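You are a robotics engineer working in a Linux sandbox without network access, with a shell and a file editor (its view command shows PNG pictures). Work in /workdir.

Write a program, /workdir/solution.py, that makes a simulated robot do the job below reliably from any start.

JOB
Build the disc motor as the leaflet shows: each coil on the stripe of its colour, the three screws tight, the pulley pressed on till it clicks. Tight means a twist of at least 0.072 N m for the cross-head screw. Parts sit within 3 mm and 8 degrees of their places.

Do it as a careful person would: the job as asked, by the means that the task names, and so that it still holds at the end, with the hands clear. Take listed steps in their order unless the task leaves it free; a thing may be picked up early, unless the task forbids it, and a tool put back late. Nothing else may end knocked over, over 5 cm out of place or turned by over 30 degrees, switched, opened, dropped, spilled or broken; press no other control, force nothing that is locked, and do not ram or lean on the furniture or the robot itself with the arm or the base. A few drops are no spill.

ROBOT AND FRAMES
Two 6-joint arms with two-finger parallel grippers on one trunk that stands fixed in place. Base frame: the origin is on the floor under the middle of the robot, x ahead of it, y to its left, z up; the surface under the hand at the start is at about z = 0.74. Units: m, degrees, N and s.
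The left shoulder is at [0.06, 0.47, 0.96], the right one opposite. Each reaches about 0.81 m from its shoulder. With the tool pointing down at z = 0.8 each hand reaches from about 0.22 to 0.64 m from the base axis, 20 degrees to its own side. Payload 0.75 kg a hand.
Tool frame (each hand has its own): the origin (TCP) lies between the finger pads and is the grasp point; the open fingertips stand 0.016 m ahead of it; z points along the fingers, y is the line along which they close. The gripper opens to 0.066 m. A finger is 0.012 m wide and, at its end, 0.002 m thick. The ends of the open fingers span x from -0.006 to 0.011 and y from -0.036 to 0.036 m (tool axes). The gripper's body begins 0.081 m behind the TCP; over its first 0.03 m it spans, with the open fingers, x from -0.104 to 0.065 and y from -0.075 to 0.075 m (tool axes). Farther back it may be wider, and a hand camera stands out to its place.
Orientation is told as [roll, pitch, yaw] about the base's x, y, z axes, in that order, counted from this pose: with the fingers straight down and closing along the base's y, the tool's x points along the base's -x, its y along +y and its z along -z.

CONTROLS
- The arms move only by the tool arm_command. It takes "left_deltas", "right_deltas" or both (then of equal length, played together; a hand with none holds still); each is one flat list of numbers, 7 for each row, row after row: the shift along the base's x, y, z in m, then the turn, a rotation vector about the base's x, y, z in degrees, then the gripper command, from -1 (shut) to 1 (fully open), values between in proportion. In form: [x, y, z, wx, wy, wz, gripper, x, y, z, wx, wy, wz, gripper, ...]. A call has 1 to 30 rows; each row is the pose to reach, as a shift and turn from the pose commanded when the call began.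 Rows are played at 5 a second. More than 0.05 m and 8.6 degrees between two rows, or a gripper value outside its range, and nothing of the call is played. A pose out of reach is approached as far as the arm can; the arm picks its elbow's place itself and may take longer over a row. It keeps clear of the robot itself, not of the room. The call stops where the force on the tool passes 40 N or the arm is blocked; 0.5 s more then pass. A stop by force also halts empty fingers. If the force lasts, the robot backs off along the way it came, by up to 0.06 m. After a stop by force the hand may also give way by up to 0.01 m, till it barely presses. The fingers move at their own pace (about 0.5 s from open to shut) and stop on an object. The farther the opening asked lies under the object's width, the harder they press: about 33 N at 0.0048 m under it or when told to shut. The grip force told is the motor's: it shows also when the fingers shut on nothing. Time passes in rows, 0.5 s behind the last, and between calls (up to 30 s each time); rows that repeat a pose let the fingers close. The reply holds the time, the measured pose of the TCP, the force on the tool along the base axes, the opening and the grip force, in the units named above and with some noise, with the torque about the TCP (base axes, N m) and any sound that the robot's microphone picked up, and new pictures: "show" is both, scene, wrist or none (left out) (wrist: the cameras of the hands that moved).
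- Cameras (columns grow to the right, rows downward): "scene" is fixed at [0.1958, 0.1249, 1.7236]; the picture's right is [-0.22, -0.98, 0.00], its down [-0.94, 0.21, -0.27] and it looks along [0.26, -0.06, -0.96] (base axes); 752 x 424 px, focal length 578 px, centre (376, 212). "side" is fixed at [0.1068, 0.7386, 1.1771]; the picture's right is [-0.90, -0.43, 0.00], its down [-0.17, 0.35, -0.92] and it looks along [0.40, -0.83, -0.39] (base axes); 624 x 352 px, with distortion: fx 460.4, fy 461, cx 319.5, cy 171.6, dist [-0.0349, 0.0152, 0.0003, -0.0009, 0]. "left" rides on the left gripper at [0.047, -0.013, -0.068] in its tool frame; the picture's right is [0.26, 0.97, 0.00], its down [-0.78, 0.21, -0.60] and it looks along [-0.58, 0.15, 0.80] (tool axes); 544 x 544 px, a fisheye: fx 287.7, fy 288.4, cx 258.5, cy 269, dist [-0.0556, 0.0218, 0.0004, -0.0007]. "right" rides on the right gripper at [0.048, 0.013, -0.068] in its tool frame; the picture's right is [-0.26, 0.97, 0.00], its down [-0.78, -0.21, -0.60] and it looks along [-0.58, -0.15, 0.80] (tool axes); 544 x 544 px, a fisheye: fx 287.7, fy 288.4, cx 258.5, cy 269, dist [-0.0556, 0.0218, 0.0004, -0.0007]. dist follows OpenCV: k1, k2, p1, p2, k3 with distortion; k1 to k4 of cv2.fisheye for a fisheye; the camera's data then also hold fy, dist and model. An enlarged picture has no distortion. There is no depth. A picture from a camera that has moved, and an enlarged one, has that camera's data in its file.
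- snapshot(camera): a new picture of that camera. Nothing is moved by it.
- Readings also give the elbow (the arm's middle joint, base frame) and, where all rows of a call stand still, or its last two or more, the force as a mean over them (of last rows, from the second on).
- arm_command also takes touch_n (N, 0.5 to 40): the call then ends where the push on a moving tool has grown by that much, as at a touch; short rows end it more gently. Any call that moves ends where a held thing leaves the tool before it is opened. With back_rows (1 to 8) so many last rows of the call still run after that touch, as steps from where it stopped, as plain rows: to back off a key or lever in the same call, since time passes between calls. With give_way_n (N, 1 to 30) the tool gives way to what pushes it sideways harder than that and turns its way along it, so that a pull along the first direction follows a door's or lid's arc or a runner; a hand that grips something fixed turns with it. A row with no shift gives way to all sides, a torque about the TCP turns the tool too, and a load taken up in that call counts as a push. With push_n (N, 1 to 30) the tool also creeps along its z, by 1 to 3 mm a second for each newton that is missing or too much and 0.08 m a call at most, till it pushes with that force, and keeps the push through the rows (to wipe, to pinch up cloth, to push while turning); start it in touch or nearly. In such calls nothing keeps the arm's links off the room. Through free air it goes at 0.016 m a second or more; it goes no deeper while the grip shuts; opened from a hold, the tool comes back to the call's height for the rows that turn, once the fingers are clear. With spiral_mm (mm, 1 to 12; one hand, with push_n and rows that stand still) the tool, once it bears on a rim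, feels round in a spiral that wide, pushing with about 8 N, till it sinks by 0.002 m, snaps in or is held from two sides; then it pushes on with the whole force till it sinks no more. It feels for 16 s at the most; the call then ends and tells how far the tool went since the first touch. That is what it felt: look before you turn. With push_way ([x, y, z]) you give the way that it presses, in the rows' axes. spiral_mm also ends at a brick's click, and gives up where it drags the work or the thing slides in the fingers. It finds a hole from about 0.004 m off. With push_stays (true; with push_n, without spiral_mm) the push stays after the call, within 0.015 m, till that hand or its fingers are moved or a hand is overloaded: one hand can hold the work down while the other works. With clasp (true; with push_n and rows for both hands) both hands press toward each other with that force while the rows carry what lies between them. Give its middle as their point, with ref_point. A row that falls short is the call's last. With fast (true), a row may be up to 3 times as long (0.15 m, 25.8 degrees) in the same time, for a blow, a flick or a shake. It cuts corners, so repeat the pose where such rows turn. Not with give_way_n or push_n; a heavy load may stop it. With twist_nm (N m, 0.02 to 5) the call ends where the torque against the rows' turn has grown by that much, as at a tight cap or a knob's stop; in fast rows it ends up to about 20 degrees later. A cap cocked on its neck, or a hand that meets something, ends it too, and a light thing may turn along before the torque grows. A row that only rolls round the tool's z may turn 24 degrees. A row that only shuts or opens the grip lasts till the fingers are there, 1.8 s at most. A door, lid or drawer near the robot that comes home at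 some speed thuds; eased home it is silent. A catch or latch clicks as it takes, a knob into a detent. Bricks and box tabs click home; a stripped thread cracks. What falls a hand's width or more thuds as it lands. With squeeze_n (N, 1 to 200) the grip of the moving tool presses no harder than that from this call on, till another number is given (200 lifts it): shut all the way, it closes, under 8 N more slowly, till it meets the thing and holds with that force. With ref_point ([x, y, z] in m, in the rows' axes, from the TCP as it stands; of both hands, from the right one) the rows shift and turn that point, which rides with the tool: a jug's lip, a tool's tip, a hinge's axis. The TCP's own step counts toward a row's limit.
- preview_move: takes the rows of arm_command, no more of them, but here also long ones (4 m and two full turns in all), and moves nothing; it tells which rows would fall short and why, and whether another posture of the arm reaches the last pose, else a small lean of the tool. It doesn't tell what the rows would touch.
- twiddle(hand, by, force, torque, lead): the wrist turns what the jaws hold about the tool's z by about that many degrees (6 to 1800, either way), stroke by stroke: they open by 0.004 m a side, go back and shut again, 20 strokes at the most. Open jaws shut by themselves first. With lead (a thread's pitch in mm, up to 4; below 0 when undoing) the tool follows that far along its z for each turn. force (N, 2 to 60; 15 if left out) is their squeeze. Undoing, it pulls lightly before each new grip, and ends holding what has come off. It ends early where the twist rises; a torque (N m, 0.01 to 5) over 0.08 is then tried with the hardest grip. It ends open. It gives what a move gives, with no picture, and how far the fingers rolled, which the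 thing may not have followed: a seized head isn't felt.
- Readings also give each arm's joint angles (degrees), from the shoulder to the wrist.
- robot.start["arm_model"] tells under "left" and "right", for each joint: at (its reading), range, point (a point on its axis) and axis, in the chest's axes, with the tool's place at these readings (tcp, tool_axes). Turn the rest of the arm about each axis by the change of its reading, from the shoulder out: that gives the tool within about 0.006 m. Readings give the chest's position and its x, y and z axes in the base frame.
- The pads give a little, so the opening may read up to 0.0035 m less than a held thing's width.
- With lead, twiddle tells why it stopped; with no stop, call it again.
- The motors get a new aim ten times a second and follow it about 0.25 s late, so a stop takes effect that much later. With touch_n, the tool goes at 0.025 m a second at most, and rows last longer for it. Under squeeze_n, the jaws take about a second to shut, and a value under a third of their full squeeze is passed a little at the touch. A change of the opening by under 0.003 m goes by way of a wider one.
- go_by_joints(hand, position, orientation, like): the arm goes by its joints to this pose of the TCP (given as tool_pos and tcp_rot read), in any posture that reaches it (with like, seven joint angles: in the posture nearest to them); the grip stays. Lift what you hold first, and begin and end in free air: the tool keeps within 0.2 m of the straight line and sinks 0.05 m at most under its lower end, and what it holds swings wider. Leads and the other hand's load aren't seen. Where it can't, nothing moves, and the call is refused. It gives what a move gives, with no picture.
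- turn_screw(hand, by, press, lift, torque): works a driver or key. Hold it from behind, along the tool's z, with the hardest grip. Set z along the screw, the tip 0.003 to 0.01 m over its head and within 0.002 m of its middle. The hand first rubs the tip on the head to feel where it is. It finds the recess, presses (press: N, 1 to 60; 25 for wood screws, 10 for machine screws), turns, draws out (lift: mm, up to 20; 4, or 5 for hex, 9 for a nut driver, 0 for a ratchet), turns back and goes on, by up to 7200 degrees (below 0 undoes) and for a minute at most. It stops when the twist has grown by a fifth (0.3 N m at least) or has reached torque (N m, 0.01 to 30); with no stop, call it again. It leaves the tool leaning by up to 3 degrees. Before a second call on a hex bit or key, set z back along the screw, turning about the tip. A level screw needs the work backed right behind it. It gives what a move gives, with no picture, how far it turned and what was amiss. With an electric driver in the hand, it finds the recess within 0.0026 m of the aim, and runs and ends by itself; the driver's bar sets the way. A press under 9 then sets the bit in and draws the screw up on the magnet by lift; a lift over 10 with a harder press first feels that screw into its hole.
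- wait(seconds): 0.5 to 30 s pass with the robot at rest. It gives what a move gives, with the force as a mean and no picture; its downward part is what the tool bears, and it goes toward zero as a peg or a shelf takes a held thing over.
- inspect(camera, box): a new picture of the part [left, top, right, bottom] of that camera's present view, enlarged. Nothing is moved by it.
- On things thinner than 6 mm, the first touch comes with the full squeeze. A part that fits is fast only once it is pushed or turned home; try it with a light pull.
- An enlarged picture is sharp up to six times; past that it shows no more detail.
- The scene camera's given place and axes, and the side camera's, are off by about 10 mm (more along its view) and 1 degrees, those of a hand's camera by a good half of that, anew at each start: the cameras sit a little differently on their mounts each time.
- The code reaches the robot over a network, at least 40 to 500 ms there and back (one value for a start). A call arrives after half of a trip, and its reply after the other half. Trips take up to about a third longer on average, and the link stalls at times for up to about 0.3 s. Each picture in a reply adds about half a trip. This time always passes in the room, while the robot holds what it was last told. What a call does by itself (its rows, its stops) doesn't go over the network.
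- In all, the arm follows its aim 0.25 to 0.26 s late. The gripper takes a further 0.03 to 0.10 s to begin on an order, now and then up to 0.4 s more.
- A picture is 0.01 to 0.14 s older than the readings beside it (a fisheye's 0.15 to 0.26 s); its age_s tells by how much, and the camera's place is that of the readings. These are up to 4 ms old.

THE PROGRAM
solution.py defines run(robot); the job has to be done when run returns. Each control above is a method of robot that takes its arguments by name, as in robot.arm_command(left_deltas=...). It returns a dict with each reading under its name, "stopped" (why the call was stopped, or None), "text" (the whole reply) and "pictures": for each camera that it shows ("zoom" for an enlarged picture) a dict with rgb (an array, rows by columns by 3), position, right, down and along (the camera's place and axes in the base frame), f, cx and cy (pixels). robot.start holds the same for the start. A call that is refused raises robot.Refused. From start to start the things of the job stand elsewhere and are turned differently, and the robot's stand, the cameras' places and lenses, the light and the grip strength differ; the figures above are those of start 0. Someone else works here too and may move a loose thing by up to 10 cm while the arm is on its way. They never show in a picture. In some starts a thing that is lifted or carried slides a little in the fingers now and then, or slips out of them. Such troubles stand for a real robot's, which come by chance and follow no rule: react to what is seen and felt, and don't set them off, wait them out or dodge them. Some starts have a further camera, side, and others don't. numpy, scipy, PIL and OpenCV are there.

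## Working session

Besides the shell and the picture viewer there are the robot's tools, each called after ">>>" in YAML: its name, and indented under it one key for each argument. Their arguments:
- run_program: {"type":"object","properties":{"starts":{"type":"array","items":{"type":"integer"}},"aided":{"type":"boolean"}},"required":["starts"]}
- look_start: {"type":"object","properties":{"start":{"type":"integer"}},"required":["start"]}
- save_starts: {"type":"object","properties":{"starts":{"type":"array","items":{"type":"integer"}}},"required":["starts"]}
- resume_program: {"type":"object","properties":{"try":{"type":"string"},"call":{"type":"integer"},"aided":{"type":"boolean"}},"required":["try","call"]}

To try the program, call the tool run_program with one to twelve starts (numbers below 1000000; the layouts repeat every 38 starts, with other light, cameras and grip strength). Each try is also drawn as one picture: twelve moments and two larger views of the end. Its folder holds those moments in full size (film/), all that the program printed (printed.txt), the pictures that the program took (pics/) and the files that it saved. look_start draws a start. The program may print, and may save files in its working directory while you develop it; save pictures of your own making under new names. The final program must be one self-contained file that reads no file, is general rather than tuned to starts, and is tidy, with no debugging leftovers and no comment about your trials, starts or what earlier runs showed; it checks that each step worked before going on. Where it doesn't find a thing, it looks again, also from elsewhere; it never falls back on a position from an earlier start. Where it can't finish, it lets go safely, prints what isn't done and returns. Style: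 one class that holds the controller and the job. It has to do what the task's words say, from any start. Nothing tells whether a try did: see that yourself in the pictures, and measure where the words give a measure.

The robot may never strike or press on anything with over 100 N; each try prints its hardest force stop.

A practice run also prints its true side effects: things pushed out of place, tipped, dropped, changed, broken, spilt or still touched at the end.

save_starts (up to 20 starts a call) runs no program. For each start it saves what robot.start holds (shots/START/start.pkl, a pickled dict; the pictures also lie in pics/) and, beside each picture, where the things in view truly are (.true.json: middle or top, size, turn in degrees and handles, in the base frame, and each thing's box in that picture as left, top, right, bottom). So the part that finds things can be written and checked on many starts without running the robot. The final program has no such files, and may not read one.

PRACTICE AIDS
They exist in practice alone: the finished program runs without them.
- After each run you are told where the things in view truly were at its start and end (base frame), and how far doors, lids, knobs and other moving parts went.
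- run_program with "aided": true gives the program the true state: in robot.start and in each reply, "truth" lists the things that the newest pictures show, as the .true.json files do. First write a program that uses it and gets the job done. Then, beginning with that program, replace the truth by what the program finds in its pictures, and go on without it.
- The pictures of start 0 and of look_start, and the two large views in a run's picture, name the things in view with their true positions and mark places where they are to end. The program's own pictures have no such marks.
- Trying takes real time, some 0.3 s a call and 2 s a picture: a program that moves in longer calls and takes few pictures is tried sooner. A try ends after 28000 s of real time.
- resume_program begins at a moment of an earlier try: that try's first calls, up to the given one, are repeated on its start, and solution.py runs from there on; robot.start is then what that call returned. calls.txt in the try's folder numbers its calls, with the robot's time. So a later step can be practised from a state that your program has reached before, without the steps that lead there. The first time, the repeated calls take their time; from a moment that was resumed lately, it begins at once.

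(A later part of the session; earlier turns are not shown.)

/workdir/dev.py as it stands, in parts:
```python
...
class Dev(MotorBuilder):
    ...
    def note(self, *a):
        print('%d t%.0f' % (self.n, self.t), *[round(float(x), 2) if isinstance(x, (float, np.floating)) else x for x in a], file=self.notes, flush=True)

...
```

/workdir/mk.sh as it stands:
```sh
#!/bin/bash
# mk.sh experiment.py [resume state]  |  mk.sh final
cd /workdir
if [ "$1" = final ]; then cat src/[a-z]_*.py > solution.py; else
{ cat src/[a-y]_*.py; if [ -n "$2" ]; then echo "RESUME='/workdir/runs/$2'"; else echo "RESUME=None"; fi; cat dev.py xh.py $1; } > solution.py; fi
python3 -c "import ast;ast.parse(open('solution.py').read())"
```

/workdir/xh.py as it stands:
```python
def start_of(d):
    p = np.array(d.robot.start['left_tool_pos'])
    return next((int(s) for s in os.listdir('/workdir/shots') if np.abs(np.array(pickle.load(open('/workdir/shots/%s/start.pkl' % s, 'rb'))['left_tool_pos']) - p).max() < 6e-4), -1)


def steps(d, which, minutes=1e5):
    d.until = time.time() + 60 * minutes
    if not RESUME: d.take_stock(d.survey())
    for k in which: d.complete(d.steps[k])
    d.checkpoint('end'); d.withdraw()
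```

```bash
cd /workdir && cat src/p_take.py src/q_put.py src/r_finish.py src/s_job.py src/z_run.py; cat lib.py sh.py ed.py
```

```text
    # ------------------------------------------------------------------------------------------------ taking

    def examine(self, arm, thing):
        """Where a loose part is, as the hand sees it from close by; None if it isn't near where it was."""
        kind, before = thing.kind, thing.at
        view = self.look(arm, before[:3, 3], kind.radius + 16)
        view = view_with(view, screens=np.r_[view.screens, self.known_faces(thing)])
        guesses = [before @ spun(spin) for spin in kind.spins]
        if before[2, 3] < resting(self.base, kind, before[:3, :3], before[:3, 3])[2, 3] + 4:
            guesses += [resting(self.base, kind, rot, before[:3, 3]) for rot in attitudes(kind)]
        found = recognise([view], kind, guesses, thing.views)
        self.note('examine', kind.name, arm.hand, found.score, found.count, (found.at - before)[:3, 3], found.at[:3, 2])
        if found.score < kind.sure:
            return None
        thing.views = thing.views[-4:] + [view]
        return lined_up(kind, right_way_up(kind, measure(kind, found.at, view), before[:3, 2]), before)

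    def widest(self, arm, tool, obstacles, least):
        """The widest opening, of at least so much, for which there is room at a pose."""
        return next((gap for gap in (OPEN, 52, 40) if gap > least and self.room(arm, tool, obstacles, gap) > 5), least)

    def take(self, plan):
        """Picks a part up as planned, unless it turns out to lie otherwise; tells whether it did."""
        arm, thing, kind = plan.arm, plan.thing, plan.thing.kind
        nearest = apply(inv(plan.take.tool) @ thing.at, kind.hull.corners)[:, 2].min()
        over = plan.take.tool @ pose(None, -UP * np.clip(TIP[2] - nearest + 18, 28, 42))
        self.take_turn(arm)
        self.travel(arm, over, self.widest(arm, over, self.obstacles([thing]), plan.take.opening))
        seen = self.examine(arm, thing)
        if seen is None:
            self.misses.append(thing.at)
            self.lose(thing, thing.at)
            return False
        tool, change = seen @ inv(thing.at) @ plan.take.tool, offset(seen, thing.at)
        rest = resting(self.base, kind, seen[:3, :3], seen[:3, 3])
        thing.at = rest if rest[2, 3] > seen[2, 3] - 3 else seen
        if np.linalg.norm(change[:3]) > 10 or np.linalg.norm(change[3:]) > 0.15 or freedom(joints_for(arm, tool)) < -3:
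            return False
        point = TIP - UP * plan.grip.depth
        self.glide(arm, shifted(tool, UP * 0.5), opening=plan.take.opening)
        self.settle(arm, point, apply(tool, point), 1.0 if kind is SCREW else 1.5, (-1.6, 1.2), 4)
        self.note(' at grip', (apply(tool_of(arm), point) - apply(tool, point)), offset(tool_of(arm), tool)[3:] * 57.3)
        self.grip(arm, plan.grip.width + 3, 0, squeeze_n=200)
        arm.held, arm.hold = thing, shifted(plan.hold, (inv(tool_of(arm)) @ tool)[:3, 3] * (1, 0, 1))
        self.glide(arm, true_tool(arm, self.lifted(arm, tool_of(arm), tool[2, 3] + 30)))
        self.note(' gap', arm.gap, plan.grip.width)
        return True

    def sight_hold(self, arm, around=None):
        """Measures how the hand holds its part, in a close view that it gives back. Faces around it may hide some of it."""
        kind = arm.held.kind
        close = self.look(arm, apply(tool_of(arm), arm.hold[:3, 3]), kind.radius + 6)
        view = close if around is None else view_with(close, screens=np.r_[close.screens, around])
        pivot = pose(None, TIP - UP * 3)
        near = [(0, 0, 0), (4, 0, 1.5), (-4, 0, 1.5), (4, 0, -1.5), (-4, 0, -1.5), (12, 0, 0), (-12, 0, 0)]
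        for moves in (near, list(product((0, -15, 15, -35, 35, -60, 60), (0, -4, 4), (0, -5, 5, 10)))):
            guesses = [view.tool @ pivot @ pose(turn(Y, pitch), (x, 0, z)) @ inv(pivot) @ arm.hold for pitch, x, z in moves]
            firm = firmness((2, 0.7, 2), np.array((2, 4, 2)) * (1 if moves is near else 2.5), view.tool[:3, :3])
            found = best_fit(kind.shape, guesses, [view], firm, (3, 1.6, 0.9) if moves is near else (4, 3, 2, 1.4, 0.9), 400)
            self.note(' hold', found.score, found.count, offset(inv(view.tool) @ found.at, arm.hold) * DEG)
            if found.score > 0.5:
                break
        if found.score > 0.3:
            arm.hold = inv(view.tool) @ found.at
        return close

    # ------------------------------------------------------------------------------------------------ putting

    def frame(self):
        """What the hand takes its bearings from: the base, with the plate once that is on."""
        plate = [placed(PLATE.shape, spun(0, UP * 60)) for thing in self.things if thing.fitted and thing.kind is PLATE]
        return joined(base_shape(self.stripes), *plate)

    def fitted_faces(self, base, without=None):
        """The faces of the other parts that are in, when the base is seen at this pose."""
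        faces = [apply(t.at, t.kind.shape.faces) for t in self.things if t.fitted and t is not without and t.kind is not PLATE]
        return apply(base @ inv(self.base), np.concatenate([np.zeros((0, 3, 3))] + faces))

    def covered(self, view, base):
        """The view with the parts that are in, and the one in the hand, among what hides the frame in it."""
        held = [apply(view.tool @ view.arm.hold, view.arm.held.kind.shape.faces)] if view.arm.held else []
        return view_with(view, screens=np.concatenate([view.screens, self.fitted_faces(base)] + held))

    def sight_work(self, arm, *close):
        """Where the base is, as this hand sees it from where it stands."""
        view = self.look(arm)
        rough = fit(joined(self.frame(), fixtures_shape()), self.base, [self.covered(view, self.base)], firmness(3, 0.7), (5, 2.5), 900)
        found = fit(self.frame(), rough.at, [self.covered(v, rough.at) for v in (view, *close)], firmness(1, 0.3), (2, 1.1), 700)
        self.note(' work', rough.score, found.score, found.count, offset(found.at, self.base) * DEG, offset(found.at, rough.at)[:3])
        return found.at

    def enter(self, arm, seat, entry):
        """One try at getting the held part into the mouth of its seat, which lies entry higher; tells how deep it got."""
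        kind = arm.held.kind
        point, mouth = apply(arm.hold, UP * kind.foot), apply(seat, UP * (kind.foot + entry))
        goal = shifted(seat, UP * (entry + 4)) @ inv(arm.hold)
        off = offset(goal, tool_of(arm))
        if np.linalg.norm(off[:3]) > 6 or np.linalg.norm(off[3:]) * kind.radius > 0.6:
            self.glide(arm, goal)
        good = self.settle(arm, point, mouth - UP * 0.5, 0.55, (2, 7))
        self.note(' over', good, apply(tool_of(arm), point) - mouth, offset(tool_of(arm), goal)[3:] * 57.3)
        for aim in (4, 6.5):
            miss = self.dip(arm, point, mouth - UP * aim) - UP * aim
            self.note('   dip', miss, np.array(self.reply[arm.hand + '_wrist_force']))
            if -miss[2] > min(2.5, entry / 2):
                break
        return -miss[2]

    def lower(self, arm, seat, until):
        """Takes the held part down along its seat's axis till it is so high over it, or goes no further."""
        point, foot = apply(arm.hold, UP * arm.held.kind.foot), apply(seat, UP * arm.held.kind.foot)
        height, stalls = apply(tool_of(arm), point)[2] - foot[2], 0
        while height > until and stalls < 2:
            target = foot + UP * max(until - 2 - 2 * stalls, height - 6)
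            self.step(arm, np.linalg.solve(self.rates(arm, point), target - apply(tool_of(arm), point)), free=False)
            before, height = height, apply(tool_of(arm), point)[2] - foot[2]
            stalls += before - height < 1
            self.note('   low', apply(tool_of(arm), point) - foot, np.array(self.reply[arm.hand + '_wrist_force']))

    def release(self, arm):
        """Eases off, lets go of the part, and draws the hand back."""
        thing, gap = arm.held, arm.gap
        self.step(arm, np.zeros(3), free=False)
        arm.held = None
        self.grip(arm, gap + 3.5, gap + 7)
        back = tool_of(arm) @ pose(None, -UP * 35)
        self.glide(arm, back, 18)
        self.grip(arm, self.widest(arm, back, self.obstacles([thing]), gap + 7))

    def insert(self, arm, end):
        """Brings the held part into its slot, measuring anew for each try; gives the base's pose if it went in."""
        slot, kind = end.slot, arm.held.kind
        self.travel(arm, shifted(end.seat, UP * (slot.entry + slot.hover)) @ inv(arm.hold))
        for peck in range(14):
            base = self.sight_work(arm, self.sight_hold(arm))
            seat = lined_up(kind, base @ slot.seat, tool_of(arm) @ arm.hold)
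            depth = self.enter(arm, shifted(seat, polar(0.9 * (peck > 2), 137.5 * peck)), slot.entry)
            if slot.entry <= 5 and (depth > 0.3 * slot.entry or peck > 2):
                return base
            if depth > 2.5:
                self.lower(arm, seat, slot.until)
                self.sight_hold(arm, np.r_[apply(base, self.frame().faces), self.fitted_faces(base)])
                height, aside, turned = misfit(kind, tool_of(arm) @ arm.hold, seat)
                self.note(' in', height, aside, turned)
                if height < slot.entry - 2.5 and aside < 4 and turned < 12:
                    return base
            self.glide(arm, shifted(tool_of(arm), UP * (slot.entry + 7 - misfit(kind, tool_of(arm) @ arm.hold, seat)[0])))
        return None

    def sight_slot(self, arm, slot, base, height):
        """Looks closely at a part that is up to some height over its slot; gives the base's pose and the part's fit."""
        kind, seat = slot.kind, base @ slot.seat
        view = self.look(arm, seat[:3, 3] + UP * min(kind.top, 8), kind.radius + 16)
        covered = self.covered(view, base)
        covered.screens = np.r_[covered.screens, apply(seat, kind.shape.faces)[:0 if kind is PLATE else None]]
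        base = fit(self.frame(), base, [covered], firmness(1.5, 0.2), (2.5, 1.4, 0.8), 500).at
        seat = base @ slot.seat
        frame = base_shape() if kind is PLATE else self.frame()
        view.screens = np.r_[view.screens, apply(base, frame.faces), self.fitted_faces(base, slot.thing)]
        guesses = [shifted(seat, UP * h) @ spun(spin) for h in np.arange(0, height + 1, 1.5)
                   for spin in ((0, 15, 30) if kind is ROTOR else (0,))]
        firm = firmness((0.3, 0.3, 1), 1) if kind is SCREW else firmness((1, 1, 1.5), (3, 3, 5))
        shape = head_shape() if kind is SCREW else kind.shape
        found = best_fit(shape, guesses, [view], firm, (1.5, 1, 0.6) if kind is SCREW else (2.5, 1.5, 0.9), 300)
        found.view = view
        self.note(' slot', found.score, found.count, np.array(misfit(kind, found.at, seat)), offset(base, self.base)[:3])
        return base, found

    def check(self, arm, thing, slot, base):
        """Sees whether a part that was let go in its slot sits right, and takes note of where it is."""
        base, found = self.sight_slot(arm, slot, base, slot.entry + 1)
        height, aside, turned = misfit(thing.kind, found.at, base @ slot.seat)
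        thing.at = self.base @ inv(base) @ found.at
        if found.score < 0.3:
            self.lose(thing, thing.at)
        elif height < {SCREW.name: 7.5, PULLEY.name: 13}.get(thing.kind.name, 1.8) and aside < 2.2 and turned < 6:
            slot.thing, thing.fitted = thing, True

    def set_down(self, arm, end):
        thing = arm.held
        self.travel(arm, shifted(end.tool, UP * 14))
        self.glide(arm, shifted(end.tool, -UP * 2.5), 7, free=False)
        thing.at, thing.relays, thing.views = settled(self.base, thing.kind, end.seat), thing.relays + 1, []
        self.release(arm)

    def put_aside(self, arm):
        """Sets the held part down on a free spot, or else back where it came from."""
        thing = arm.held
        slots = [slot for step in self.steps for slot in step if slot.kind is thing.kind]
        end = self.ending(self.stagings(thing, slots, arm)(arm, arm.hold), arm.gap, self.obstacles([thing]))
        self.set_down(arm, end if end.cost < math.inf else Record(seat=thing.at, tool=shifted(thing.at, UP) @ inv(arm.hold)))

    def deliver(self, plan):
        """Takes the part that has been picked up to the best of the plan's endings for the way in which it is held."""
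        arm, thing = plan.arm, plan.thing
        self.sight_hold(arm)
        end = self.ending(plan.endings(arm, arm.hold), arm.gap, self.obstacles([thing]))
        if end.cost == math.inf:
            raise RuntimeError("the %s sits badly in the fingers" % thing.kind.name)
        if end.slot is None:
            return self.set_down(arm, end)
        base = self.insert(arm, end)
        if base is None:
            raise RuntimeError("%s won't go in" % end.slot.name)
        thing.at, thing.views = self.base @ inv(base) @ tool_of(arm) @ arm.hold, []
        self.release(arm)
        self.check(arm, thing, end.slot, base)

    # ------------------------------------------------------------------------------------------------ fastening

    def fan(self, slot):
        """The best arm and range of tool poses for turning a screw by its head. An upright tool only rolls; one that has to
        lean swings round the screw's axis, with the low corner of its fingertips at the head."""
        top, obstacles, fans = apply(self.base, slot.seat[:3, 3] + UP * 5.9), self.obstacles([slot.thing]), []
        for arm, tilt in product(self.arms, (0, 4, 14, 20, 26, 32, 38, 44)):
            way, ways = heading(top - arm.shoulder), np.arange(-150, 151, 10)
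            lowest = np.array([8.5 if tilt > 4 else 0, 0, TIP[2]])
            point = lowest + tool_axes(0, tilt).T @ (X * np.interp(tilt, (4, 14, 20), (0, 2.5, 1.3)) + UP * 1.5)

            def tool(turned, at, way=way, tilt=tilt, point=point):
                rot = tool_axes(way + turned, tilt) if tilt > 4 else tool_axes(way, tilt, -turned)
                return pose(rot, at + UP * (1.5 if tilt else 1.8) - rot @ point)

            def cost(turned):
                low = tool(turned, top + UP * 2)
                q = joints_for(arm, low)
                usable = freedom(q) > 2 and strain(q) < 9 and clearance(self.base, obstacles, low, 20)[1] > 4
                return strain(np.r_[q[:5], 0]) if usable else math.inf
            costs = np.array([cost(turned) for turned in ways])
            fans += [Record(arm=arm, rolls=tilt <= 4, tool=tool, point=point, start=ways[j], sweep=ways[j] - ways[i], tilt=tilt,
                            cost=300 / (ways[j] - ways[i] - 20) + costs[i:j + 1].max() + tilt / 20 + 2 * (tilt > 4))
                     for i in range(len(ways)) for j in range(i + 4, len(ways))]
        best = min(fans, key=lambda fan: fan.cost)
        if best.cost == math.inf:
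            raise RuntimeError("%s is out of reach" % slot.name)
        self.note('fan', best.arm.hand, best.tilt, best.start, best.sweep, best.cost)
        return best

    def stroke(self, fan, at, start, end, opening, **options):
< truncated lines 240-242 >
...)) for turned in np.linspace(start, end, 2 + int(abs(end - start) / 23.4))]
        if fan.rolls:
            path = [np.r_[joints(arm, arm.read)[:5], q[5]] for q in path[1:]]
        else:
            path = self.eased(arm, [joints_for(arm, fan.tool(turned, at)) for turned in np.linspace(start, end, 25)], 38)
        return self.play(arm, path, opening, free=False, **options)

    def tighten(self, slot):
        """Runs a screw down with the fingers, stroke by stroke, till their hardest grip slips on it and it stays put."""
        fan = self.fan(slot)
        arm, thing, gap = fan.arm, slot.thing, 19
        self.take_turn(arm)
        self.travel(arm, fan.tool(fan.start, apply(self.base, slot.seat[:3, 3] + UP * 24)), gap)
        base, height, cross, firm, proofs, turned = self.sight_work(arm), 7.0, 0.0, False, [], fan.start
        for count in range(30 + 2 * 2700 // int(fan.sweep)):
            base, found = self.sight_slot(arm, slot, base, height + 1)
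            if found.score < 0.3:
                raise RuntimeError("%s can't be made out" % slot.name)
            height, before, cross = misfit(SCREW, found.at, base @ slot.seat)[0], cross, cross_angle(found.view, found.at)
            thing.at = shifted(self.base @ slot.seat, UP * max(height, 0))
            stayed = firm and height < 1.2 and abs(wrap(cross - before, 90)) < 9
            proofs = proofs + [twist] if stayed else []
            self.note('screw', count, height, cross, stayed, np.array(proofs))
            if len(proofs) >= 5 or len(proofs) >= 2 and max(proofs) >= 0.08:
                slot.fast = True
                break
            at = found.at[:3, 3] + UP * (5.9 - np.clip(height - 0.3, 0, 0.8))
            goal = fan.tool(fan.start, at)
            if np.linalg.norm(offset(goal, tool_of(arm)) * (1, 1, 1, 150, 150, 150)) > 6:
                self.glide(arm, goal)
            self.settle(arm, fan.point, apply(goal, fan.point), 1.0, (-1.0, 0.8), 3)
            self.note(' at head', apply(tool_of(arm), fan.point) - apply(goal, fan.point))
            last = height < 0.9
            sweep = min(fan.sweep, 300 if not last else 50 if proofs or fan.sweep < 120 else 130)
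            reply = self.stroke(fan, at, fan.start, fan.start - sweep, 0, squeeze_n=200 if last else 15)
            twist = np.dot(reply[arm.hand + "_wrist_torque"], UP) * self.TWIST
            firm = last and arm.gap > 6.5 and not reply["stopped"]
            self.note(' stroke', sweep, arm.gap, reply[arm.hand + '_finger_force'], np.array(reply[arm.hand + '_wrist_torque']), float(np.dot(reply[arm.hand + '_wrist_torque'], tool_of(arm)[:3, 2])), apply(tool_of(arm), fan.point) - apply(goal, fan.point))
            self.stroke(fan, at + UP * 0.7, fan.start - sweep, fan.start, gap)
        self.glide(arm, shifted(tool_of(arm), UP * 25), 18)

    TWIST = 1

    def press(self, slot):
        """Presses the pulley home with the fingertips, harder and harder till it clicks."""
        thing, gap = slot.thing, 20
        obstacles, options = self.obstacles([thing]), []
        for arm, tilt, spin in product(self.arms, range(0, 45, 5), (0, 30, -30, 90, -90)):
            rot = tool_axes(heading(thing.at[:3, 3] - arm.shoulder), tilt, spin * (tilt == 0))
            point = TIP + X * 5.5 * (tilt > 0)
            tool = pose(rot, apply(thing.at, UP * PULLEY.top) - rot @ point)
            options.append(Record(arm=arm, tool=tool, point=point, cost=self.effort(arm, tool)))
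        best = cheapest(options, lambda option: self.crowding(option.tool, gap, obstacles), 20)
        if best.cost == math.inf:
            raise RuntimeError("the pulley is out of reach")
        arm = best.arm
        self.take_turn(arm)
        self.travel(arm, best.tool @ pose(None, -UP * 30), 40)
        base, found = self.sight_slot(arm, slot, self.sight_work(arm), slot.entry)
        top = apply(found.at, UP * PULLEY.top)
        tool = pose(best.tool[:3, :3], top - best.tool[:3, :3] @ best.point)
        self.glide(arm, shifted(tool, UP * 4), opening=gap)
        self.settle(arm, best.point, top, 1.0, (1, 6), 3)
        start, clicked = arm.aim, False
        for depth in range(10, 70, 6):
            reply = self.send(arm, [shifted(start, -UP * (depth - k)) for k in (3, 0)], [gap] * 2)
            clicked = "click" in reply["text"]
            self.note(' press', depth, apply(tool_of(arm), best.point) - top, np.array(reply[arm.hand + '_wrist_force']), clicked)
            if clicked or reply["stopped"]:
                break
        self.step(arm, np.zeros(3), free=False)
        self.glide(arm, tool @ pose(None, -UP * 30), 18)
        self.grip(arm, 40)
        base, found = self.sight_slot(arm, slot, base, slot.entry)
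        thing.at = self.base @ inv(base) @ found.at
        slot.fast = misfit(PULLEY, found.at, base @ slot.seat)[0] < (2.5 if clicked else 0.8)

    # ------------------------------------------------------------------------------------------------ the job

    def open_points(self, slots):
        return [slot for slot in slots if slot.thing is None or slot.kind in (SCREW, PULLEY) and not slot.fast]

    def advance(self, slots):
        """Does the next thing that a step of the leaflet needs."""
        for arm in self.arms:
            if arm.held:
                self.put_aside(arm)
        empty = [slot for slot in slots if slot.thing is None]
        if not empty:
            slot = self.open_points(slots)[0]
            return self.tighten(slot) if slot.kind is SCREW else self.press(slot)
        things = [thing for thing in self.things if not thing.fitted and any(slot.kind is thing.kind for slot in empty)]
        plans = [self.best_plan(thing, [slot for slot in empty if slot.kind is thing.kind]) for thing in things if thing.at is not None]
        plan = min(plans + [Record(cost=math.inf)], key=lambda plan: plan.cost)
        missing = [thing for thing in things if thing.at is None]
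        if missing and (plan.cost == math.inf or missing[0].last is not None):
            return self.search(missing[0])
        if plan.cost == math.inf:
            self.lose(things[0], things[0].at)
            raise RuntimeError("no grip is found for the %s" % things[0].kind.name)
        self.note('PLAN', plan.thing.kind.name, plan.arm.hand, plan.cost, (inv(self.base) @ plan.thing.at)[:3, 3].round(), 'tilt', int(angle(plan.thing.at[:3, 2], UP)), 'w', plan.grip.width, np.degrees(joints_for(plan.arm, plan.take.tool)).round(), np.degrees(joints_for(plan.arm, plan.end.tool)).round(), plan.end.slot.name if plan.end.slot else (inv(self.base) @ plan.end.seat)[:3, 3].round())
        if self.take(plan):
            self.deliver(plan)

    def complete(self, slots):
        """Works at a step of the leaflet till it is done, taking setbacks as they come."""
        for _ in range(10 + 6 * len(slots)):
            if not self.open_points(slots):
                return
            try:
                self.advance(slots)
            except (RuntimeError, self.robot.Refused) as setback:
                print("Setback:", setback)
        if self.open_points(slots):
            raise RuntimeError("too many setbacks")

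    def withdraw(self):
        for arm in self.arms:
            if arm.held:
                self.put_aside(arm)
            self.park(arm)

    def build(self):
        try:
            self.take_stock(self.survey())
            for slots in self.steps:
                self.complete(slots)
        except (RuntimeError, self.robot.Refused) as failure:
            print("Giving up:", failure)
        self.withdraw()
        left = [slot.name + (" (in, but not fast)" if slot.thing else "") for slots in self.steps for slot in self.open_points(slots)]
        print("Not done: " + ", ".join(left) if left else "The motor is built.")


def run(robot):
    MotorBuilder(robot).build()
import os
os.environ.setdefault('OMP_NUM_THREADS','1'); os.environ.setdefault('OPENBLAS_NUM_THREADS','1')
import glob,json,pickle,sys,time
_s=''.join(open(_f).read() for _f in sorted(glob.glob('/workdir/src/[a-y]_*.py'))); open('/workdir/v/all.py','w').write(_s); exec(compile(_s,'/workdir/v/all.py','exec'))
np.set_printoptions(precision=2,suppress=True,linewidth=170)
def load(path,white=(100,105,108)):
    path=path[:-4] if path.endswith('.png') else path
    c=json.load(open(path+'.json')); c['rgb']=cv2.imread(path+'.png')[...,::-1]
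    v=make_view(c,np.array(white,float)); v.raw=c['rgb']; return v
def draw(v,shape,at,img=None,sc=1,gamma=1):
    if img is None: img=cv2.resize(((getattr(v,'raw',v.rgb)[...,::-1]/255.)**gamma*255).astype('u1'),None,fx=sc,fy=sc,interpolation=cv2.INTER_CUBIC)
    t=trace(shape,at,v,3,1500)
    if t:
      for p,s in zip(t.pixels,pulls(t,at,1.)[0].max(1)):
        cv2.circle(img,tuple((((p+.5)*sc-.5)*16).astype(int)),10,(0,255,0) if s>0.3 else (255,0,255),-1,cv2.LINE_AA,4)
    return img
def crop(v,shape,at,size=300,half=None,gamma=.7,centre=None):
    p=project(v,apply(at,shape.ends[:,0])); c=(p.max(0)+p.min(0))/2 if centre is None else project(v,centre); h=half or max(20,(p.max(0)-p.min(0)).max()*.7)
    sc=size/2/h; M=np.array([[sc,0,size/2-c[0]*sc],[0,sc,size/2-c[1]*sc]])
    img=cv2.warpAffine(((getattr(v,'raw',v.rgb)[...,::-1]/255.)**gamma*255).astype('u1'),M,(size,size),flags=cv2.INTER_CUBIC)
    t=trace(shape,at,v,3,500)
    if t:
      for q,s in zip(t.pixels,pulls(t,at,1.)[0].max(1)):
        cv2.circle(img,tuple(((M@np.r_[q,1])*16).astype(int)),9,(0,255,0) if s>0.3 else (255,0,255),-1,cv2.LINE_AA,4)
    return img
def tile(ims,cols,path='/workdir/v/a.png',labels=None):
    ims=[i.copy() for i in ims]
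    for i,l in zip(ims,labels or []): cv2.putText(i,str(l),(3,14),0,.45,(0,255,255),1,cv2.LINE_AA)
    ims+=[np.zeros_like(ims[0])]*(-len(ims)%cols)
    cv2.imwrite(path,np.vstack([np.hstack(ims[i:i+cols]) for i in range(0,len(ims),cols)]))
DEG=np.array([1,1,1,57.296,57.296,57.296])
def bundle(build,p,fixed,groups,searches=(8,5,3,3),firm=firmness(20,10),wd=0.3):
    """groups: list of [views, pose]; fits the dimensions p"""
    names=[k for k in p if k not in fixed]; p=dict(p); n=len(names); poses=[g[1] for g in groups]
    for srch in searches:
        s=build(p); poses=[fit(s,a,g[0],firm,(srch,),600,g[1]).at for a,g in zip(poses,groups)]
        D=[(build({**p,k:p[k]+0.01}).ends-s.ends)/0.01 for k in names]
        N=n+6*len(groups); x=np.zeros(N); T=[]
        for i,(g,a) in enumerate(zip(groups,poses)):
            for v in g[0]:
                t=trace(s,a,v,srch,600)
                if not t: continue
                S=slopes(t,a); J=np.zeros((len(S),N)); J[:,n+6*i:n+6*i+6]=S
                for j,d in enumerate(D): J[:,j]=(((d[t.edge,0]*(1-t.share[:,None])+d[t.edge,1]*t.share[:,None])@a[:3,:3].T)*S[:,:3]).sum(1)
                T.append((t,J))
        for sp in np.geomspace(srch/2,0.8,8):
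            H=np.zeros((N,N)); H[:n,:n]=np.eye(n)*wd; H[n:,n:]=np.kron(np.eye(len(groups)),firm); g=-H@x
            for t,J in T:
                m=t.found-(J@x)[:,None]; pu=t.strength*np.exp(-.5*(m/sp)**2); to=pu.sum(1); W=J.T/(to+.15)/sp**2
                H+=W*to@J; g+=W@(pu*m).sum(1)
            x+=np.linalg.solve(H,g)
        for j,k in enumerate(names): p[k]+=x[j]
        poses=[nudge(a,x[n+6*i:n+6*i+6]) for i,a in enumerate(poses)]
    sd=np.sqrt(np.diag(np.linalg.inv(H)))
    print(' '.join(f'{k}={p[k]:.2f}({sd[j]:.2f})' for j,k in enumerate(names)))
    return p,poses

ALLKINDS={k.name:k for k in KIT}
class Unpick(pickle.Unpickler):
    def persistent_load(self,p): return ALLKINDS[p[1]] if p[0]=='kind' else cv2.imdecode(np.frombuffer(p[1],'u1'),1).astype(np.float32)
def state(run,n):
    run=sorted(glob.glob('/workdir/runs/'+run+'*'),key=len)[0]; d=MotorBuilder.__new__(MotorBuilder); vars(d).update(Unpick(open(run+'/state_%d.pkl'%n,'rb')).load()); d.note=lambda *a:print(*[round(float(x),2) if isinstance(x,(float,np.floating)) else x for x in a]); return d
def getrun(run,only=None):
    run=sorted(glob.glob('/workdir/runs/'+run+'*'),key=len)[0]; L=Record(**Unpick(open(run+'/log.pkl','rb')).load()); L.dir=run
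    files=[f for f in sorted(glob.glob(run+'/pics/*.png'),key=lambda f:int(f.split('/')[-1].split('_')[0])) if '/000_' not in f]
    L.views=[]
    for s,f in zip(L.shots,files[len(files)-len(L.shots):]):
        if only and s['n'] not in only: continue
        v=Record(**s); v.raw=cv2.imread(f)[...,::-1]; v.rgb=cv2.GaussianBlur(v.raw.astype(np.float32),(0,0),.8); v.file=f
        v.arm=[a for a in L.arms if a.hand==s['hand']][0]; L.views.append(v)
    return L
def truth(start):
    T=[]
    for f in sorted(glob.glob(f'/workdir/shots/{start}/pics/*.true.json')):
        J=json.load(open(f))
        for t in (J if isinstance(J,list) else J.get('things',[])):
            if not any(t['name']==u['name'] and t['centre']==u['centre'] for u in T): T.append(t)
    return T
def base_of(start):
    T=truth(start)
    for key,d in (('board',(-30,0)),('plate',(41,-190)),('screwdriver',(-115,-239))):
        for t in T:
            if key in t['name']: return np.array([t['centre'][0]*1000-d[0],t['centre'][1]*1000-d[1],749])
def plot(series,size=(330,260),title=''):
    im=np.full((size[1],size[0],3),255,'u1'); A=np.concatenate([np.c_[x,y] for x,y in series]); lo,hi=A.min(0),A.max(0); hi=np.maximum(hi,lo+1e-6)
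    f=lambda p:((p-lo)/(hi-lo)*(size[0]-50,-(size[1]-45))+(40,size[1]-20))
    for (x,y),c in zip(series,[(200,0,0),(0,0,200),(0,140,0),(0,140,200),(140,0,140),(0,0,0)]*9):
        P=f(np.c_[x,y]).astype(np.int32); cv2.polylines(im,[P],False,c,1,cv2.LINE_AA); [cv2.circle(im,tuple(map(int,p)),2,c,-1) for p in P]
    for t,p in (('%.2f'%lo[0],(35,size[1]-4)),('%.2f'%hi[0],(size[0]-45,size[1]-4)),('%.2f'%lo[1],(0,size[1]-20)),('%.2f'%hi[1],(0,30)),(title,(60,14))): cv2.putText(im,t,p,0,.4,(0,0,0),1,cv2.LINE_AA)
    return im
KINDS=(('red coil', COILS[RED]), ('yellow coil', COILS[YELLOW]), ('blue coil', COILS[BLUE]), ('bearing', BEARING), ('sleeve', SLEEVE),('pulley', PULLEY), ('head screw', SCREW), ('rotor', ROTOR), ('plate', PLATE))
def true_parts(start):
    b=base_of(start); out=[]
    for t in truth(start):
        k=next((k for key,k in KINDS if key in t['name']),None)
        if k: out.append(Record(kind=k,c=np.array(t['centre'])*1000-b,yaw=t['yaw'],tilt=t['tilt']))
    return out
SET=(1,5,8,9,13,14,16,19,21,22)
exec(open('/workdir/lib.py').read())
ks=set()
for a in sys.argv[4:]: ks|=set(range(int(a.split('-')[0]),int(a.split('-')[-1])+1))
L=getrun(sys.argv[1],ks or None); w=int(sys.argv[3]); V=L.views
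tile([cv2.resize(((v.raw[...,::-1]/255.)**.75*255).astype('u1'),(w,w),interpolation=cv2.INTER_AREA) for v in V],int(sys.argv[2]),labels=['%d %s'%(v.n,getattr(v,'why','')) for v in V])
def sub(path,old,new):
    path='/workdir/'+path; s=open(path).read(); assert old in s,(path,old); open(path,'w').write(s.replace(old,new))
def between(path,a,b,new):
    path='/workdir/'+path; s=open(path).read(); i=s.index(a); j=s.index(b,i) if b else len(s); open(path,'w').write(s[:i]+new+s[j:])
```

```bash
cd /workdir && rm -f STOP && cat > x10.py <<'EOF'


def experiment(d):
    s = start_of(d); d.note('start', s)
    steps(d, (0, 2, 3, 4, 5, 6, 7) if s in (9, 2) else range(8), minutes=22)
EOF
./mk.sh x10.py && sed -n 36,44p src/r_finish.py
```

```text
            path = [np.r_[joints(arm, arm.read)[:5], q[5]] for q in path[1:]]
        else:
            path = self.eased(arm, [joints_for(arm, fan.tool(turned, at)) for turned in np.linspace(start, end, 25)], 38)
        return self.play(arm, path, opening, free=False, **options)

    def tighten(self, slot):
        """Runs a screw down with the fingers, stroke by stroke, till their hardest grip slips on it and it stays put."""
        fan = self.fan(slot)
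        arm, thing, gap = fan.arm, slot.thing, 19
```

>>> run_program:
  starts: [9,2,0,1]

```text
start 9: the program ran to its end; ended at 966 s after 482 calls; force stops 0; side effects: none; picture: runs/029_start9/film.png
truly, at the start (base frame, m): red coil middle [0.531, 0.204, 0.758], turned 58.0 degrees; yellow coil middle [0.559, 0.151, 0.758], turned -51.0 degrees; blue coil middle [0.652, 0.293, 0.749], turned 95.0 degrees; red coil middle [0.3, 0.146, 0.754], turned 99.0 degrees; yellow coil middle [0.563, 0.295, 0.758], turned 107.0 degrees; blue coil middle [0.301, 0.048, 0.755], turned 0.0 degrees; ball bearing middle [0.415, 0.145, 0.761], turned -90.0 degrees; ball bearing middle [0.355, 0.145, 0.761], turned -90.0 degrees; black magnet rotor middle [0.378, 0.267, 0.791], turned -46.0 degrees; brass spacer sleeve middle [0.325, -0.155, 0.755], turned 174.0 degrees; three-armed end plate middle [0.521, -0.16, 0.768], turned -90.0 degrees; cross-head screw middle [0.438, -0.211, 0.759], turned 103.0 degrees; cross-head screw middle [0.311, 0.001, 0.759], turned -62.0 degrees; cross-head screw middle [0.446, -0.25, 0.759], turned 52.0 degrees; orange pulley middle [0.425, -0.1, 0.757], turned -13.0 degrees; stubby screwdriver middle [0.365, -0.208, 0.797], turned -84.0 degrees
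truly, at the end (base frame, m): red coil middle [0.532, 0.203, 0.758], turned 58.0 degrees; yellow coil middle [0.56, 0.15, 0.758], turned -51.0 degrees; blue coil middle [0.652, 0.293, 0.749], turned 95.0 degrees; red coil middle [0.297, 0.145, 0.754], turned 94.0 degrees; yellow coil middle [0.564, 0.294, 0.758], turned 107.0 degrees; blue coil middle [0.3, 0.048, 0.754], turned 0.0 degrees; ball bearing middle [0.481, 0.03, 0.76], turned -59.0 degrees; ball bearing middle [0.356, 0.144, 0.761], turned -90.0 degrees; black magnet rotor middle [0.481, 0.03, 0.798], turned -109.0 degrees; brass spacer sleeve middle [0.481, 0.03, 0.805], turned -65.0 degrees; three-armed end plate middle [0.473, 0.043, 0.814], turned 30.0 degrees; cross-head screw middle [0.545, 0.03, 0.809], turned -32.0 degrees; cross-head screw middle [0.449, 0.085, 0.814], turned -77.0 degrees; cross-head screw middle [0.449, -0.026, 0.814], turned 42.0 degrees; orange pulley middle [0.426, -0.101, 0.757], turned -14.0 degrees; motor base middle [0.471, 0.029, 0.78], turned -90.0 degrees
Traceback (most recent call last):
  File "solution.py", line 1946, in run
    experiment(d)
    ~~~~~~~~~~^^^
  File "solution.py", line 1968, in experiment
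    steps(d, (0, 2, 3, 4, 5, 6, 7) if s in (9, 2) else range(8), minutes=22)
    ~~~~~^^^^^^^^^^^^^^^^^^^^^^^^^^^^^^^^^^^^^^^^^^^^^^^^^^^^^^^^^^^^^^^^^^^
  File "solution.py", line 1960, in steps
    for k in which: d.complete(d.steps[k])
                    ~~~~~~~~~~^^^^^^^^^^^^
  File "solution.py", line 1840, in complete
    self.advance(slots)
    ~~~~~~~~~~~~^^^^^^^
  File "solution.py", line 1930, in advance
    if os.path.exists('/workdir/STOP') or time.time() > self.until: raise KeyError('stopped by hand')
                                                                    ^^^^^^^^^^^^^^^^^^^^^^^^^^^^^^^^^
KeyError: 'stopped by hand'
real 2314 cpu 90 robot 966 calls 482

start 2: the program ran to its end; ended at 779 s after 401 calls; force stops 0; side effects: none; picture: runs/029_start2/film.png
truly, at the start (base frame, m): red coil middle [0.319, -0.139, 0.758], turned 167.0 degrees; yellow coil middle [0.578, 0.149, 0.749], turned 134.0 degrees; blue coil middle [0.443, 0.209, 0.749], turned 100.0 degrees; red coil middle [0.498, 0.129, 0.749], turned 86.0 degrees; yellow coil middle [0.62, 0.067, 0.749], turned 90.0 degrees; blue coil middle [0.589, -0.091, 0.758], turned 136.0 degrees; ball bearing middle [0.415, -0.055, 0.761], turned -90.0 degrees; ball bearing middle [0.355, -0.055, 0.761], turned -90.0 degrees; black magnet rotor middle [0.342, 0.058, 0.791], turned -104.0 degrees; brass spacer sleeve middle [0.281, -0.324, 0.746], turned 57.0 degrees; three-armed end plate middle [0.521, -0.36, 0.768], turned -90.0 degrees; cross-head screw middle [0.494, -0.073, 0.759], turned -48.0 degrees; cross-head screw middle [0.319, -0.323, 0.759], turned -70.0 degrees; cross-head screw middle [0.348, -0.093, 0.759], turned -43.0 degrees; orange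 pulley middle [0.302, -0.255, 0.754], turned 36.0 degrees; stubby screwdriver middle [0.365, -0.409, 0.797], turned -84.0 degrees
truly, at the end (base frame, m): red coil middle [0.319, -0.139, 0.758], turned 167.0 degrees; yellow coil middle [0.578, 0.149, 0.749], turned 134.0 degrees; blue coil middle [0.443, 0.209, 0.749], turned 100.0 degrees; red coil middle [0.498, 0.129, 0.749], turned 86.0 degrees; yellow coil middle [0.62, 0.067, 0.749], turned 90.0 degrees; blue coil middle [0.589, -0.091, 0.758], turned 136.0 degrees; ball bearing middle [0.415, -0.055, 0.761], turned -90.0 degrees; ball bearing middle [0.48, -0.171, 0.76], turned -90.0 degrees; black magnet rotor middle [0.479, -0.169, 0.806], turned 156.0 degrees; brass spacer sleeve middle [0.481, -0.171, 0.813], turned 4.0 degrees; three-armed end plate middle [0.521, -0.36, 0.768], turned -90.0 degrees; cross-head screw middle [0.494, -0.073, 0.759], turned -48.0 degrees; cross-head screw middle [0.319, -0.323, 0.759], turned -70.0 degrees; cross-head screw middle [0.348, -0.093, 0.759], turned -43.0 degrees; orange pulley middle [0.302, -0.255, 0.754], turned 36.0 degrees; stubby screwdriver middle [0.365, -0.409, 0.797], turned -83.0 degrees
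Setback: a sleeve is nowhere to be seen
Setback: a sleeve is nowhere to be seen
Setback: a sleeve is nowhere to be seen
Setback: a sleeve is nowhere to be seen
Setback: a sleeve is nowhere to be seen
Setback: a sleeve is nowhere to be seen
Setback: a sleeve is nowhere to be seen
Setback: a sleeve is nowhere to be seen
Setback: a sleeve is nowhere to be seen
Setback: a sleeve is nowhere to be seen
Setback: a sleeve is nowhere to be seen
Setback: a sleeve is nowhere to be seen
Traceback (most recent call last):
  File "solution.py", line 1946, in run
    experiment(d)
    ~~~~~~~~~~^^^
  File "solution.py", line 1968, in experiment
    steps(d, (0, 2, 3, 4, 5, 6, 7) if s in (9, 2) else range(8), minutes=22)
    ~~~~~^^^^^^^^^^^^^^^^^^^^^^^^^^^^^^^^^^^^^^^^^^^^^^^^^^^^^^^^^^^^^^^^^^^
  File "solution.py", line 1960, in steps
    for k in which: d.complete(d.steps[k])
                    ~~~~~~~~~~^^^^^^^^^^^^
  File "solution.py", line 1844, in complete
    raise RuntimeError("too many setbacks")
RuntimeError: too many setbacks
real 1087 cpu 89 robot 779 calls 401

start 0: the program ran to its end; ended at 760 s after 383 calls; force stops 0; side effects: none; picture: runs/029_start0/film.png
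truly, at the start (base frame, m): red coil middle [0.55, 0.313, 0.749], turned 163.0 degrees; yellow coil middle [0.492, 0.144, 0.758], turned -88.0 degrees; blue coil middle [0.392, -0.222, 0.758], turned -176.0 degrees; red coil middle [0.6, 0.035, 0.755], turned -7.0 degrees; yellow coil middle [0.599, -0.107, 0.755], turned 131.0 degrees; blue coil middle [0.311, 0.073, 0.758], turned 60.0 degrees; ball bearing middle [0.415, 0.045, 0.761], turned -90.0 degrees; ball bearing middle [0.355, 0.045, 0.761], turned -90.0 degrees; black magnet rotor middle [0.376, 0.202, 0.791], turned 127.0 degrees; brass spacer sleeve middle [0.506, 0.229, 0.749], turned -176.0 degrees; three-armed end plate middle [0.521, -0.26, 0.768], turned -90.0 degrees; cross-head screw middle [0.416, -0.325, 0.759], turned 27.0 degrees; cross-head screw middle [0.32, -0.211, 0.759], turned 21.0 degrees; cross-head screw middle [0.292, -0.244, 0.75], turned 2.0 degrees; orange pulley middle [0.507, 0.046, 0.757], turned -35.0 degrees; motor kit board middle [0.45, -0.07, 0.766], turned -90.0 degrees
truly, at the end (base frame, m): red coil middle [0.481, -0.108, 0.77], turned 1.0 degrees; yellow coil middle [0.514, -0.089, 0.77], turned -120.0 degrees; blue coil middle [0.448, -0.089, 0.77], turned -60.0 degrees; red coil middle [0.481, -0.032, 0.77], turned 0.0 degrees; yellow coil middle [0.448, -0.051, 0.77], turned 60.0 degrees; blue coil middle [0.514, -0.051, 0.77], turned -58.0 degrees; ball bearing middle [0.415, 0.045, 0.761], turned -90.0 degrees; ball bearing middle [0.48, -0.069, 0.76], turned -120.0 degrees; black magnet rotor middle [0.48, -0.069, 0.798], turned -131.0 degrees; brass spacer sleeve middle [0.506, 0.229, 0.749], turned -176.0 degrees; three-armed end plate middle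 [0.521, -0.26, 0.768], turned -90.0 degrees; cross-head screw middle [0.416, -0.325, 0.759], turned 27.0 degrees; cross-head screw middle [0.32, -0.211, 0.759], turned 21.0 degrees; cross-head screw middle [0.292, -0.244, 0.75], turned 2.0 degrees; orange pulley middle [0.507, 0.046, 0.757], turned -35.0 degrees; motor leaflet middle [0.74, 0.064, 0.873], turned -91.0 degrees
Traceback (most recent call last):
  File "solution.py", line 1946, in run
    experiment(d)
    ~~~~~~~~~~^^^
  File "solution.py", line 1968, in experiment
    steps(d, (0, 2, 3, 4, 5, 6, 7) if s in (9, 2) else range(8), minutes=22)
    ~~~~~^^^^^^^^^^^^^^^^^^^^^^^^^^^^^^^^^^^^^^^^^^^^^^^^^^^^^^^^^^^^^^^^^^^
  File "solution.py", line 1960, in steps
    for k in which: d.complete(d.steps[k])
                    ~~~~~~~~~~^^^^^^^^^^^^
  File "solution.py", line 1844, in complete
    raise RuntimeError("too many setbacks")
RuntimeError: too many setbacks
real 1198 cpu 153 robot 760 calls 383

start 1: the program ran to its end; ended at 878 s after 385 calls; force stops 1, the hardest at 40 N; side effects: none; picture: runs/029_start1/film.png
truly, at the start (base frame, m): red coil middle [0.598, -0.107, 0.755], turned -47.0 degrees; yellow coil middle [0.529, 0.207, 0.749], turned -85.0 degrees; blue coil middle [0.6, 0.012, 0.755], turned 17.0 degrees; red coil middle [0.513, 0.103, 0.758], turned -94.0 degrees; yellow coil middle [0.614, 0.093, 0.753], turned 93.0 degrees; blue coil middle [0.358, 0.001, 0.758], turned -94.0 degrees; ball bearing middle [0.415, -0.055, 0.761], turned -90.0 degrees; ball bearing middle [0.355, -0.055, 0.761], turned -90.0 degrees; black magnet rotor middle [0.421, 0.1, 0.791], turned -180.0 degrees; brass spacer sleeve middle [0.428, -0.303, 0.755], turned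 77.0 degrees; three-armed end plate middle [0.521, -0.36, 0.768], turned -90.0 degrees; cross-head screw middle [0.316, -0.308, 0.759], turned 175.0 degrees; cross-head screw middle [0.397, -0.02, 0.759], turned -72.0 degrees; orange pulley middle [0.292, -0.031, 0.748], turned -89.0 degrees; stubby screwdriver middle [0.365, -0.409, 0.797], turned -84.0 degrees; motor base middle [0.471, -0.17, 0.78], turned -90.0 degrees
truly, at the end (base frame, m): red coil middle [0.479, -0.132, 0.77], turned 0.0 degrees; yellow coil middle [0.512, -0.189, 0.77], turned -120.0 degrees; blue coil middle [0.513, -0.151, 0.77], turned 120.0 degrees; red coil middle [0.479, -0.208, 0.77], turned -180.0 degrees; yellow coil middle [0.446, -0.151, 0.77], turned 60.0 degrees; blue coil middle [0.447, -0.189, 0.77], turned -60.0 degrees; ball bearing middle [0.415, -0.055, 0.761], turned -90.0 degrees; ball bearing middle [0.48, -0.17, 0.76], turned -102.0 degrees; black magnet rotor middle [0.48, -0.17, 0.798], turned -166.0 degrees; brass spacer sleeve middle [0.48, -0.17, 0.805], turned 89.0 degrees; three-armed end plate middle [0.521, -0.36, 0.768], turned -90.0 degrees; cross-head screw middle [0.575, -0.214, 0.759], turned 25.0 degrees; cross-head screw middle [0.316, -0.308, 0.759], turned 175.0 degrees; cross-head screw middle [0.397, -0.02, 0.759], turned -72.0 degrees; orange pulley middle [0.292, -0.031, 0.748], turned -89.0 degrees; motor base middle [0.47, -0.17, 0.78], turned -90.0 degrees
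Traceback (most recent call last):
  File "solution.py", line 1946, in run
    experiment(d)
    ~~~~~~~~~~^^^
  File "solution.py", line 1968, in experiment
    steps(d, (0, 2, 3, 4, 5, 6, 7) if s in (9, 2) else range(8), minutes=22)
    ~~~~~^^^^^^^^^^^^^^^^^^^^^^^^^^^^^^^^^^^^^^^^^^^^^^^^^^^^^^^^^^^^^^^^^^^
  File "solution.py", line 1960, in steps
    for k in which: d.complete(d.steps[k])
                    ~~~~~~~~~~^^^^^^^^^^^^
  File "solution.py", line 1840, in complete
    self.advance(slots)
    ~~~~~~~~~~~~^^^^^^^
  File "solution.py", line 1930, in advance
    if os.path.exists('/workdir/STOP') or time.time() > self.until: raise KeyError('stopped by hand')
                                                                    ^^^^^^^^^^^^^^^^^^^^^^^^^^^^^^^^^
KeyError: 'stopped by hand'
real 1379 cpu 226 robot 878 calls 385
```

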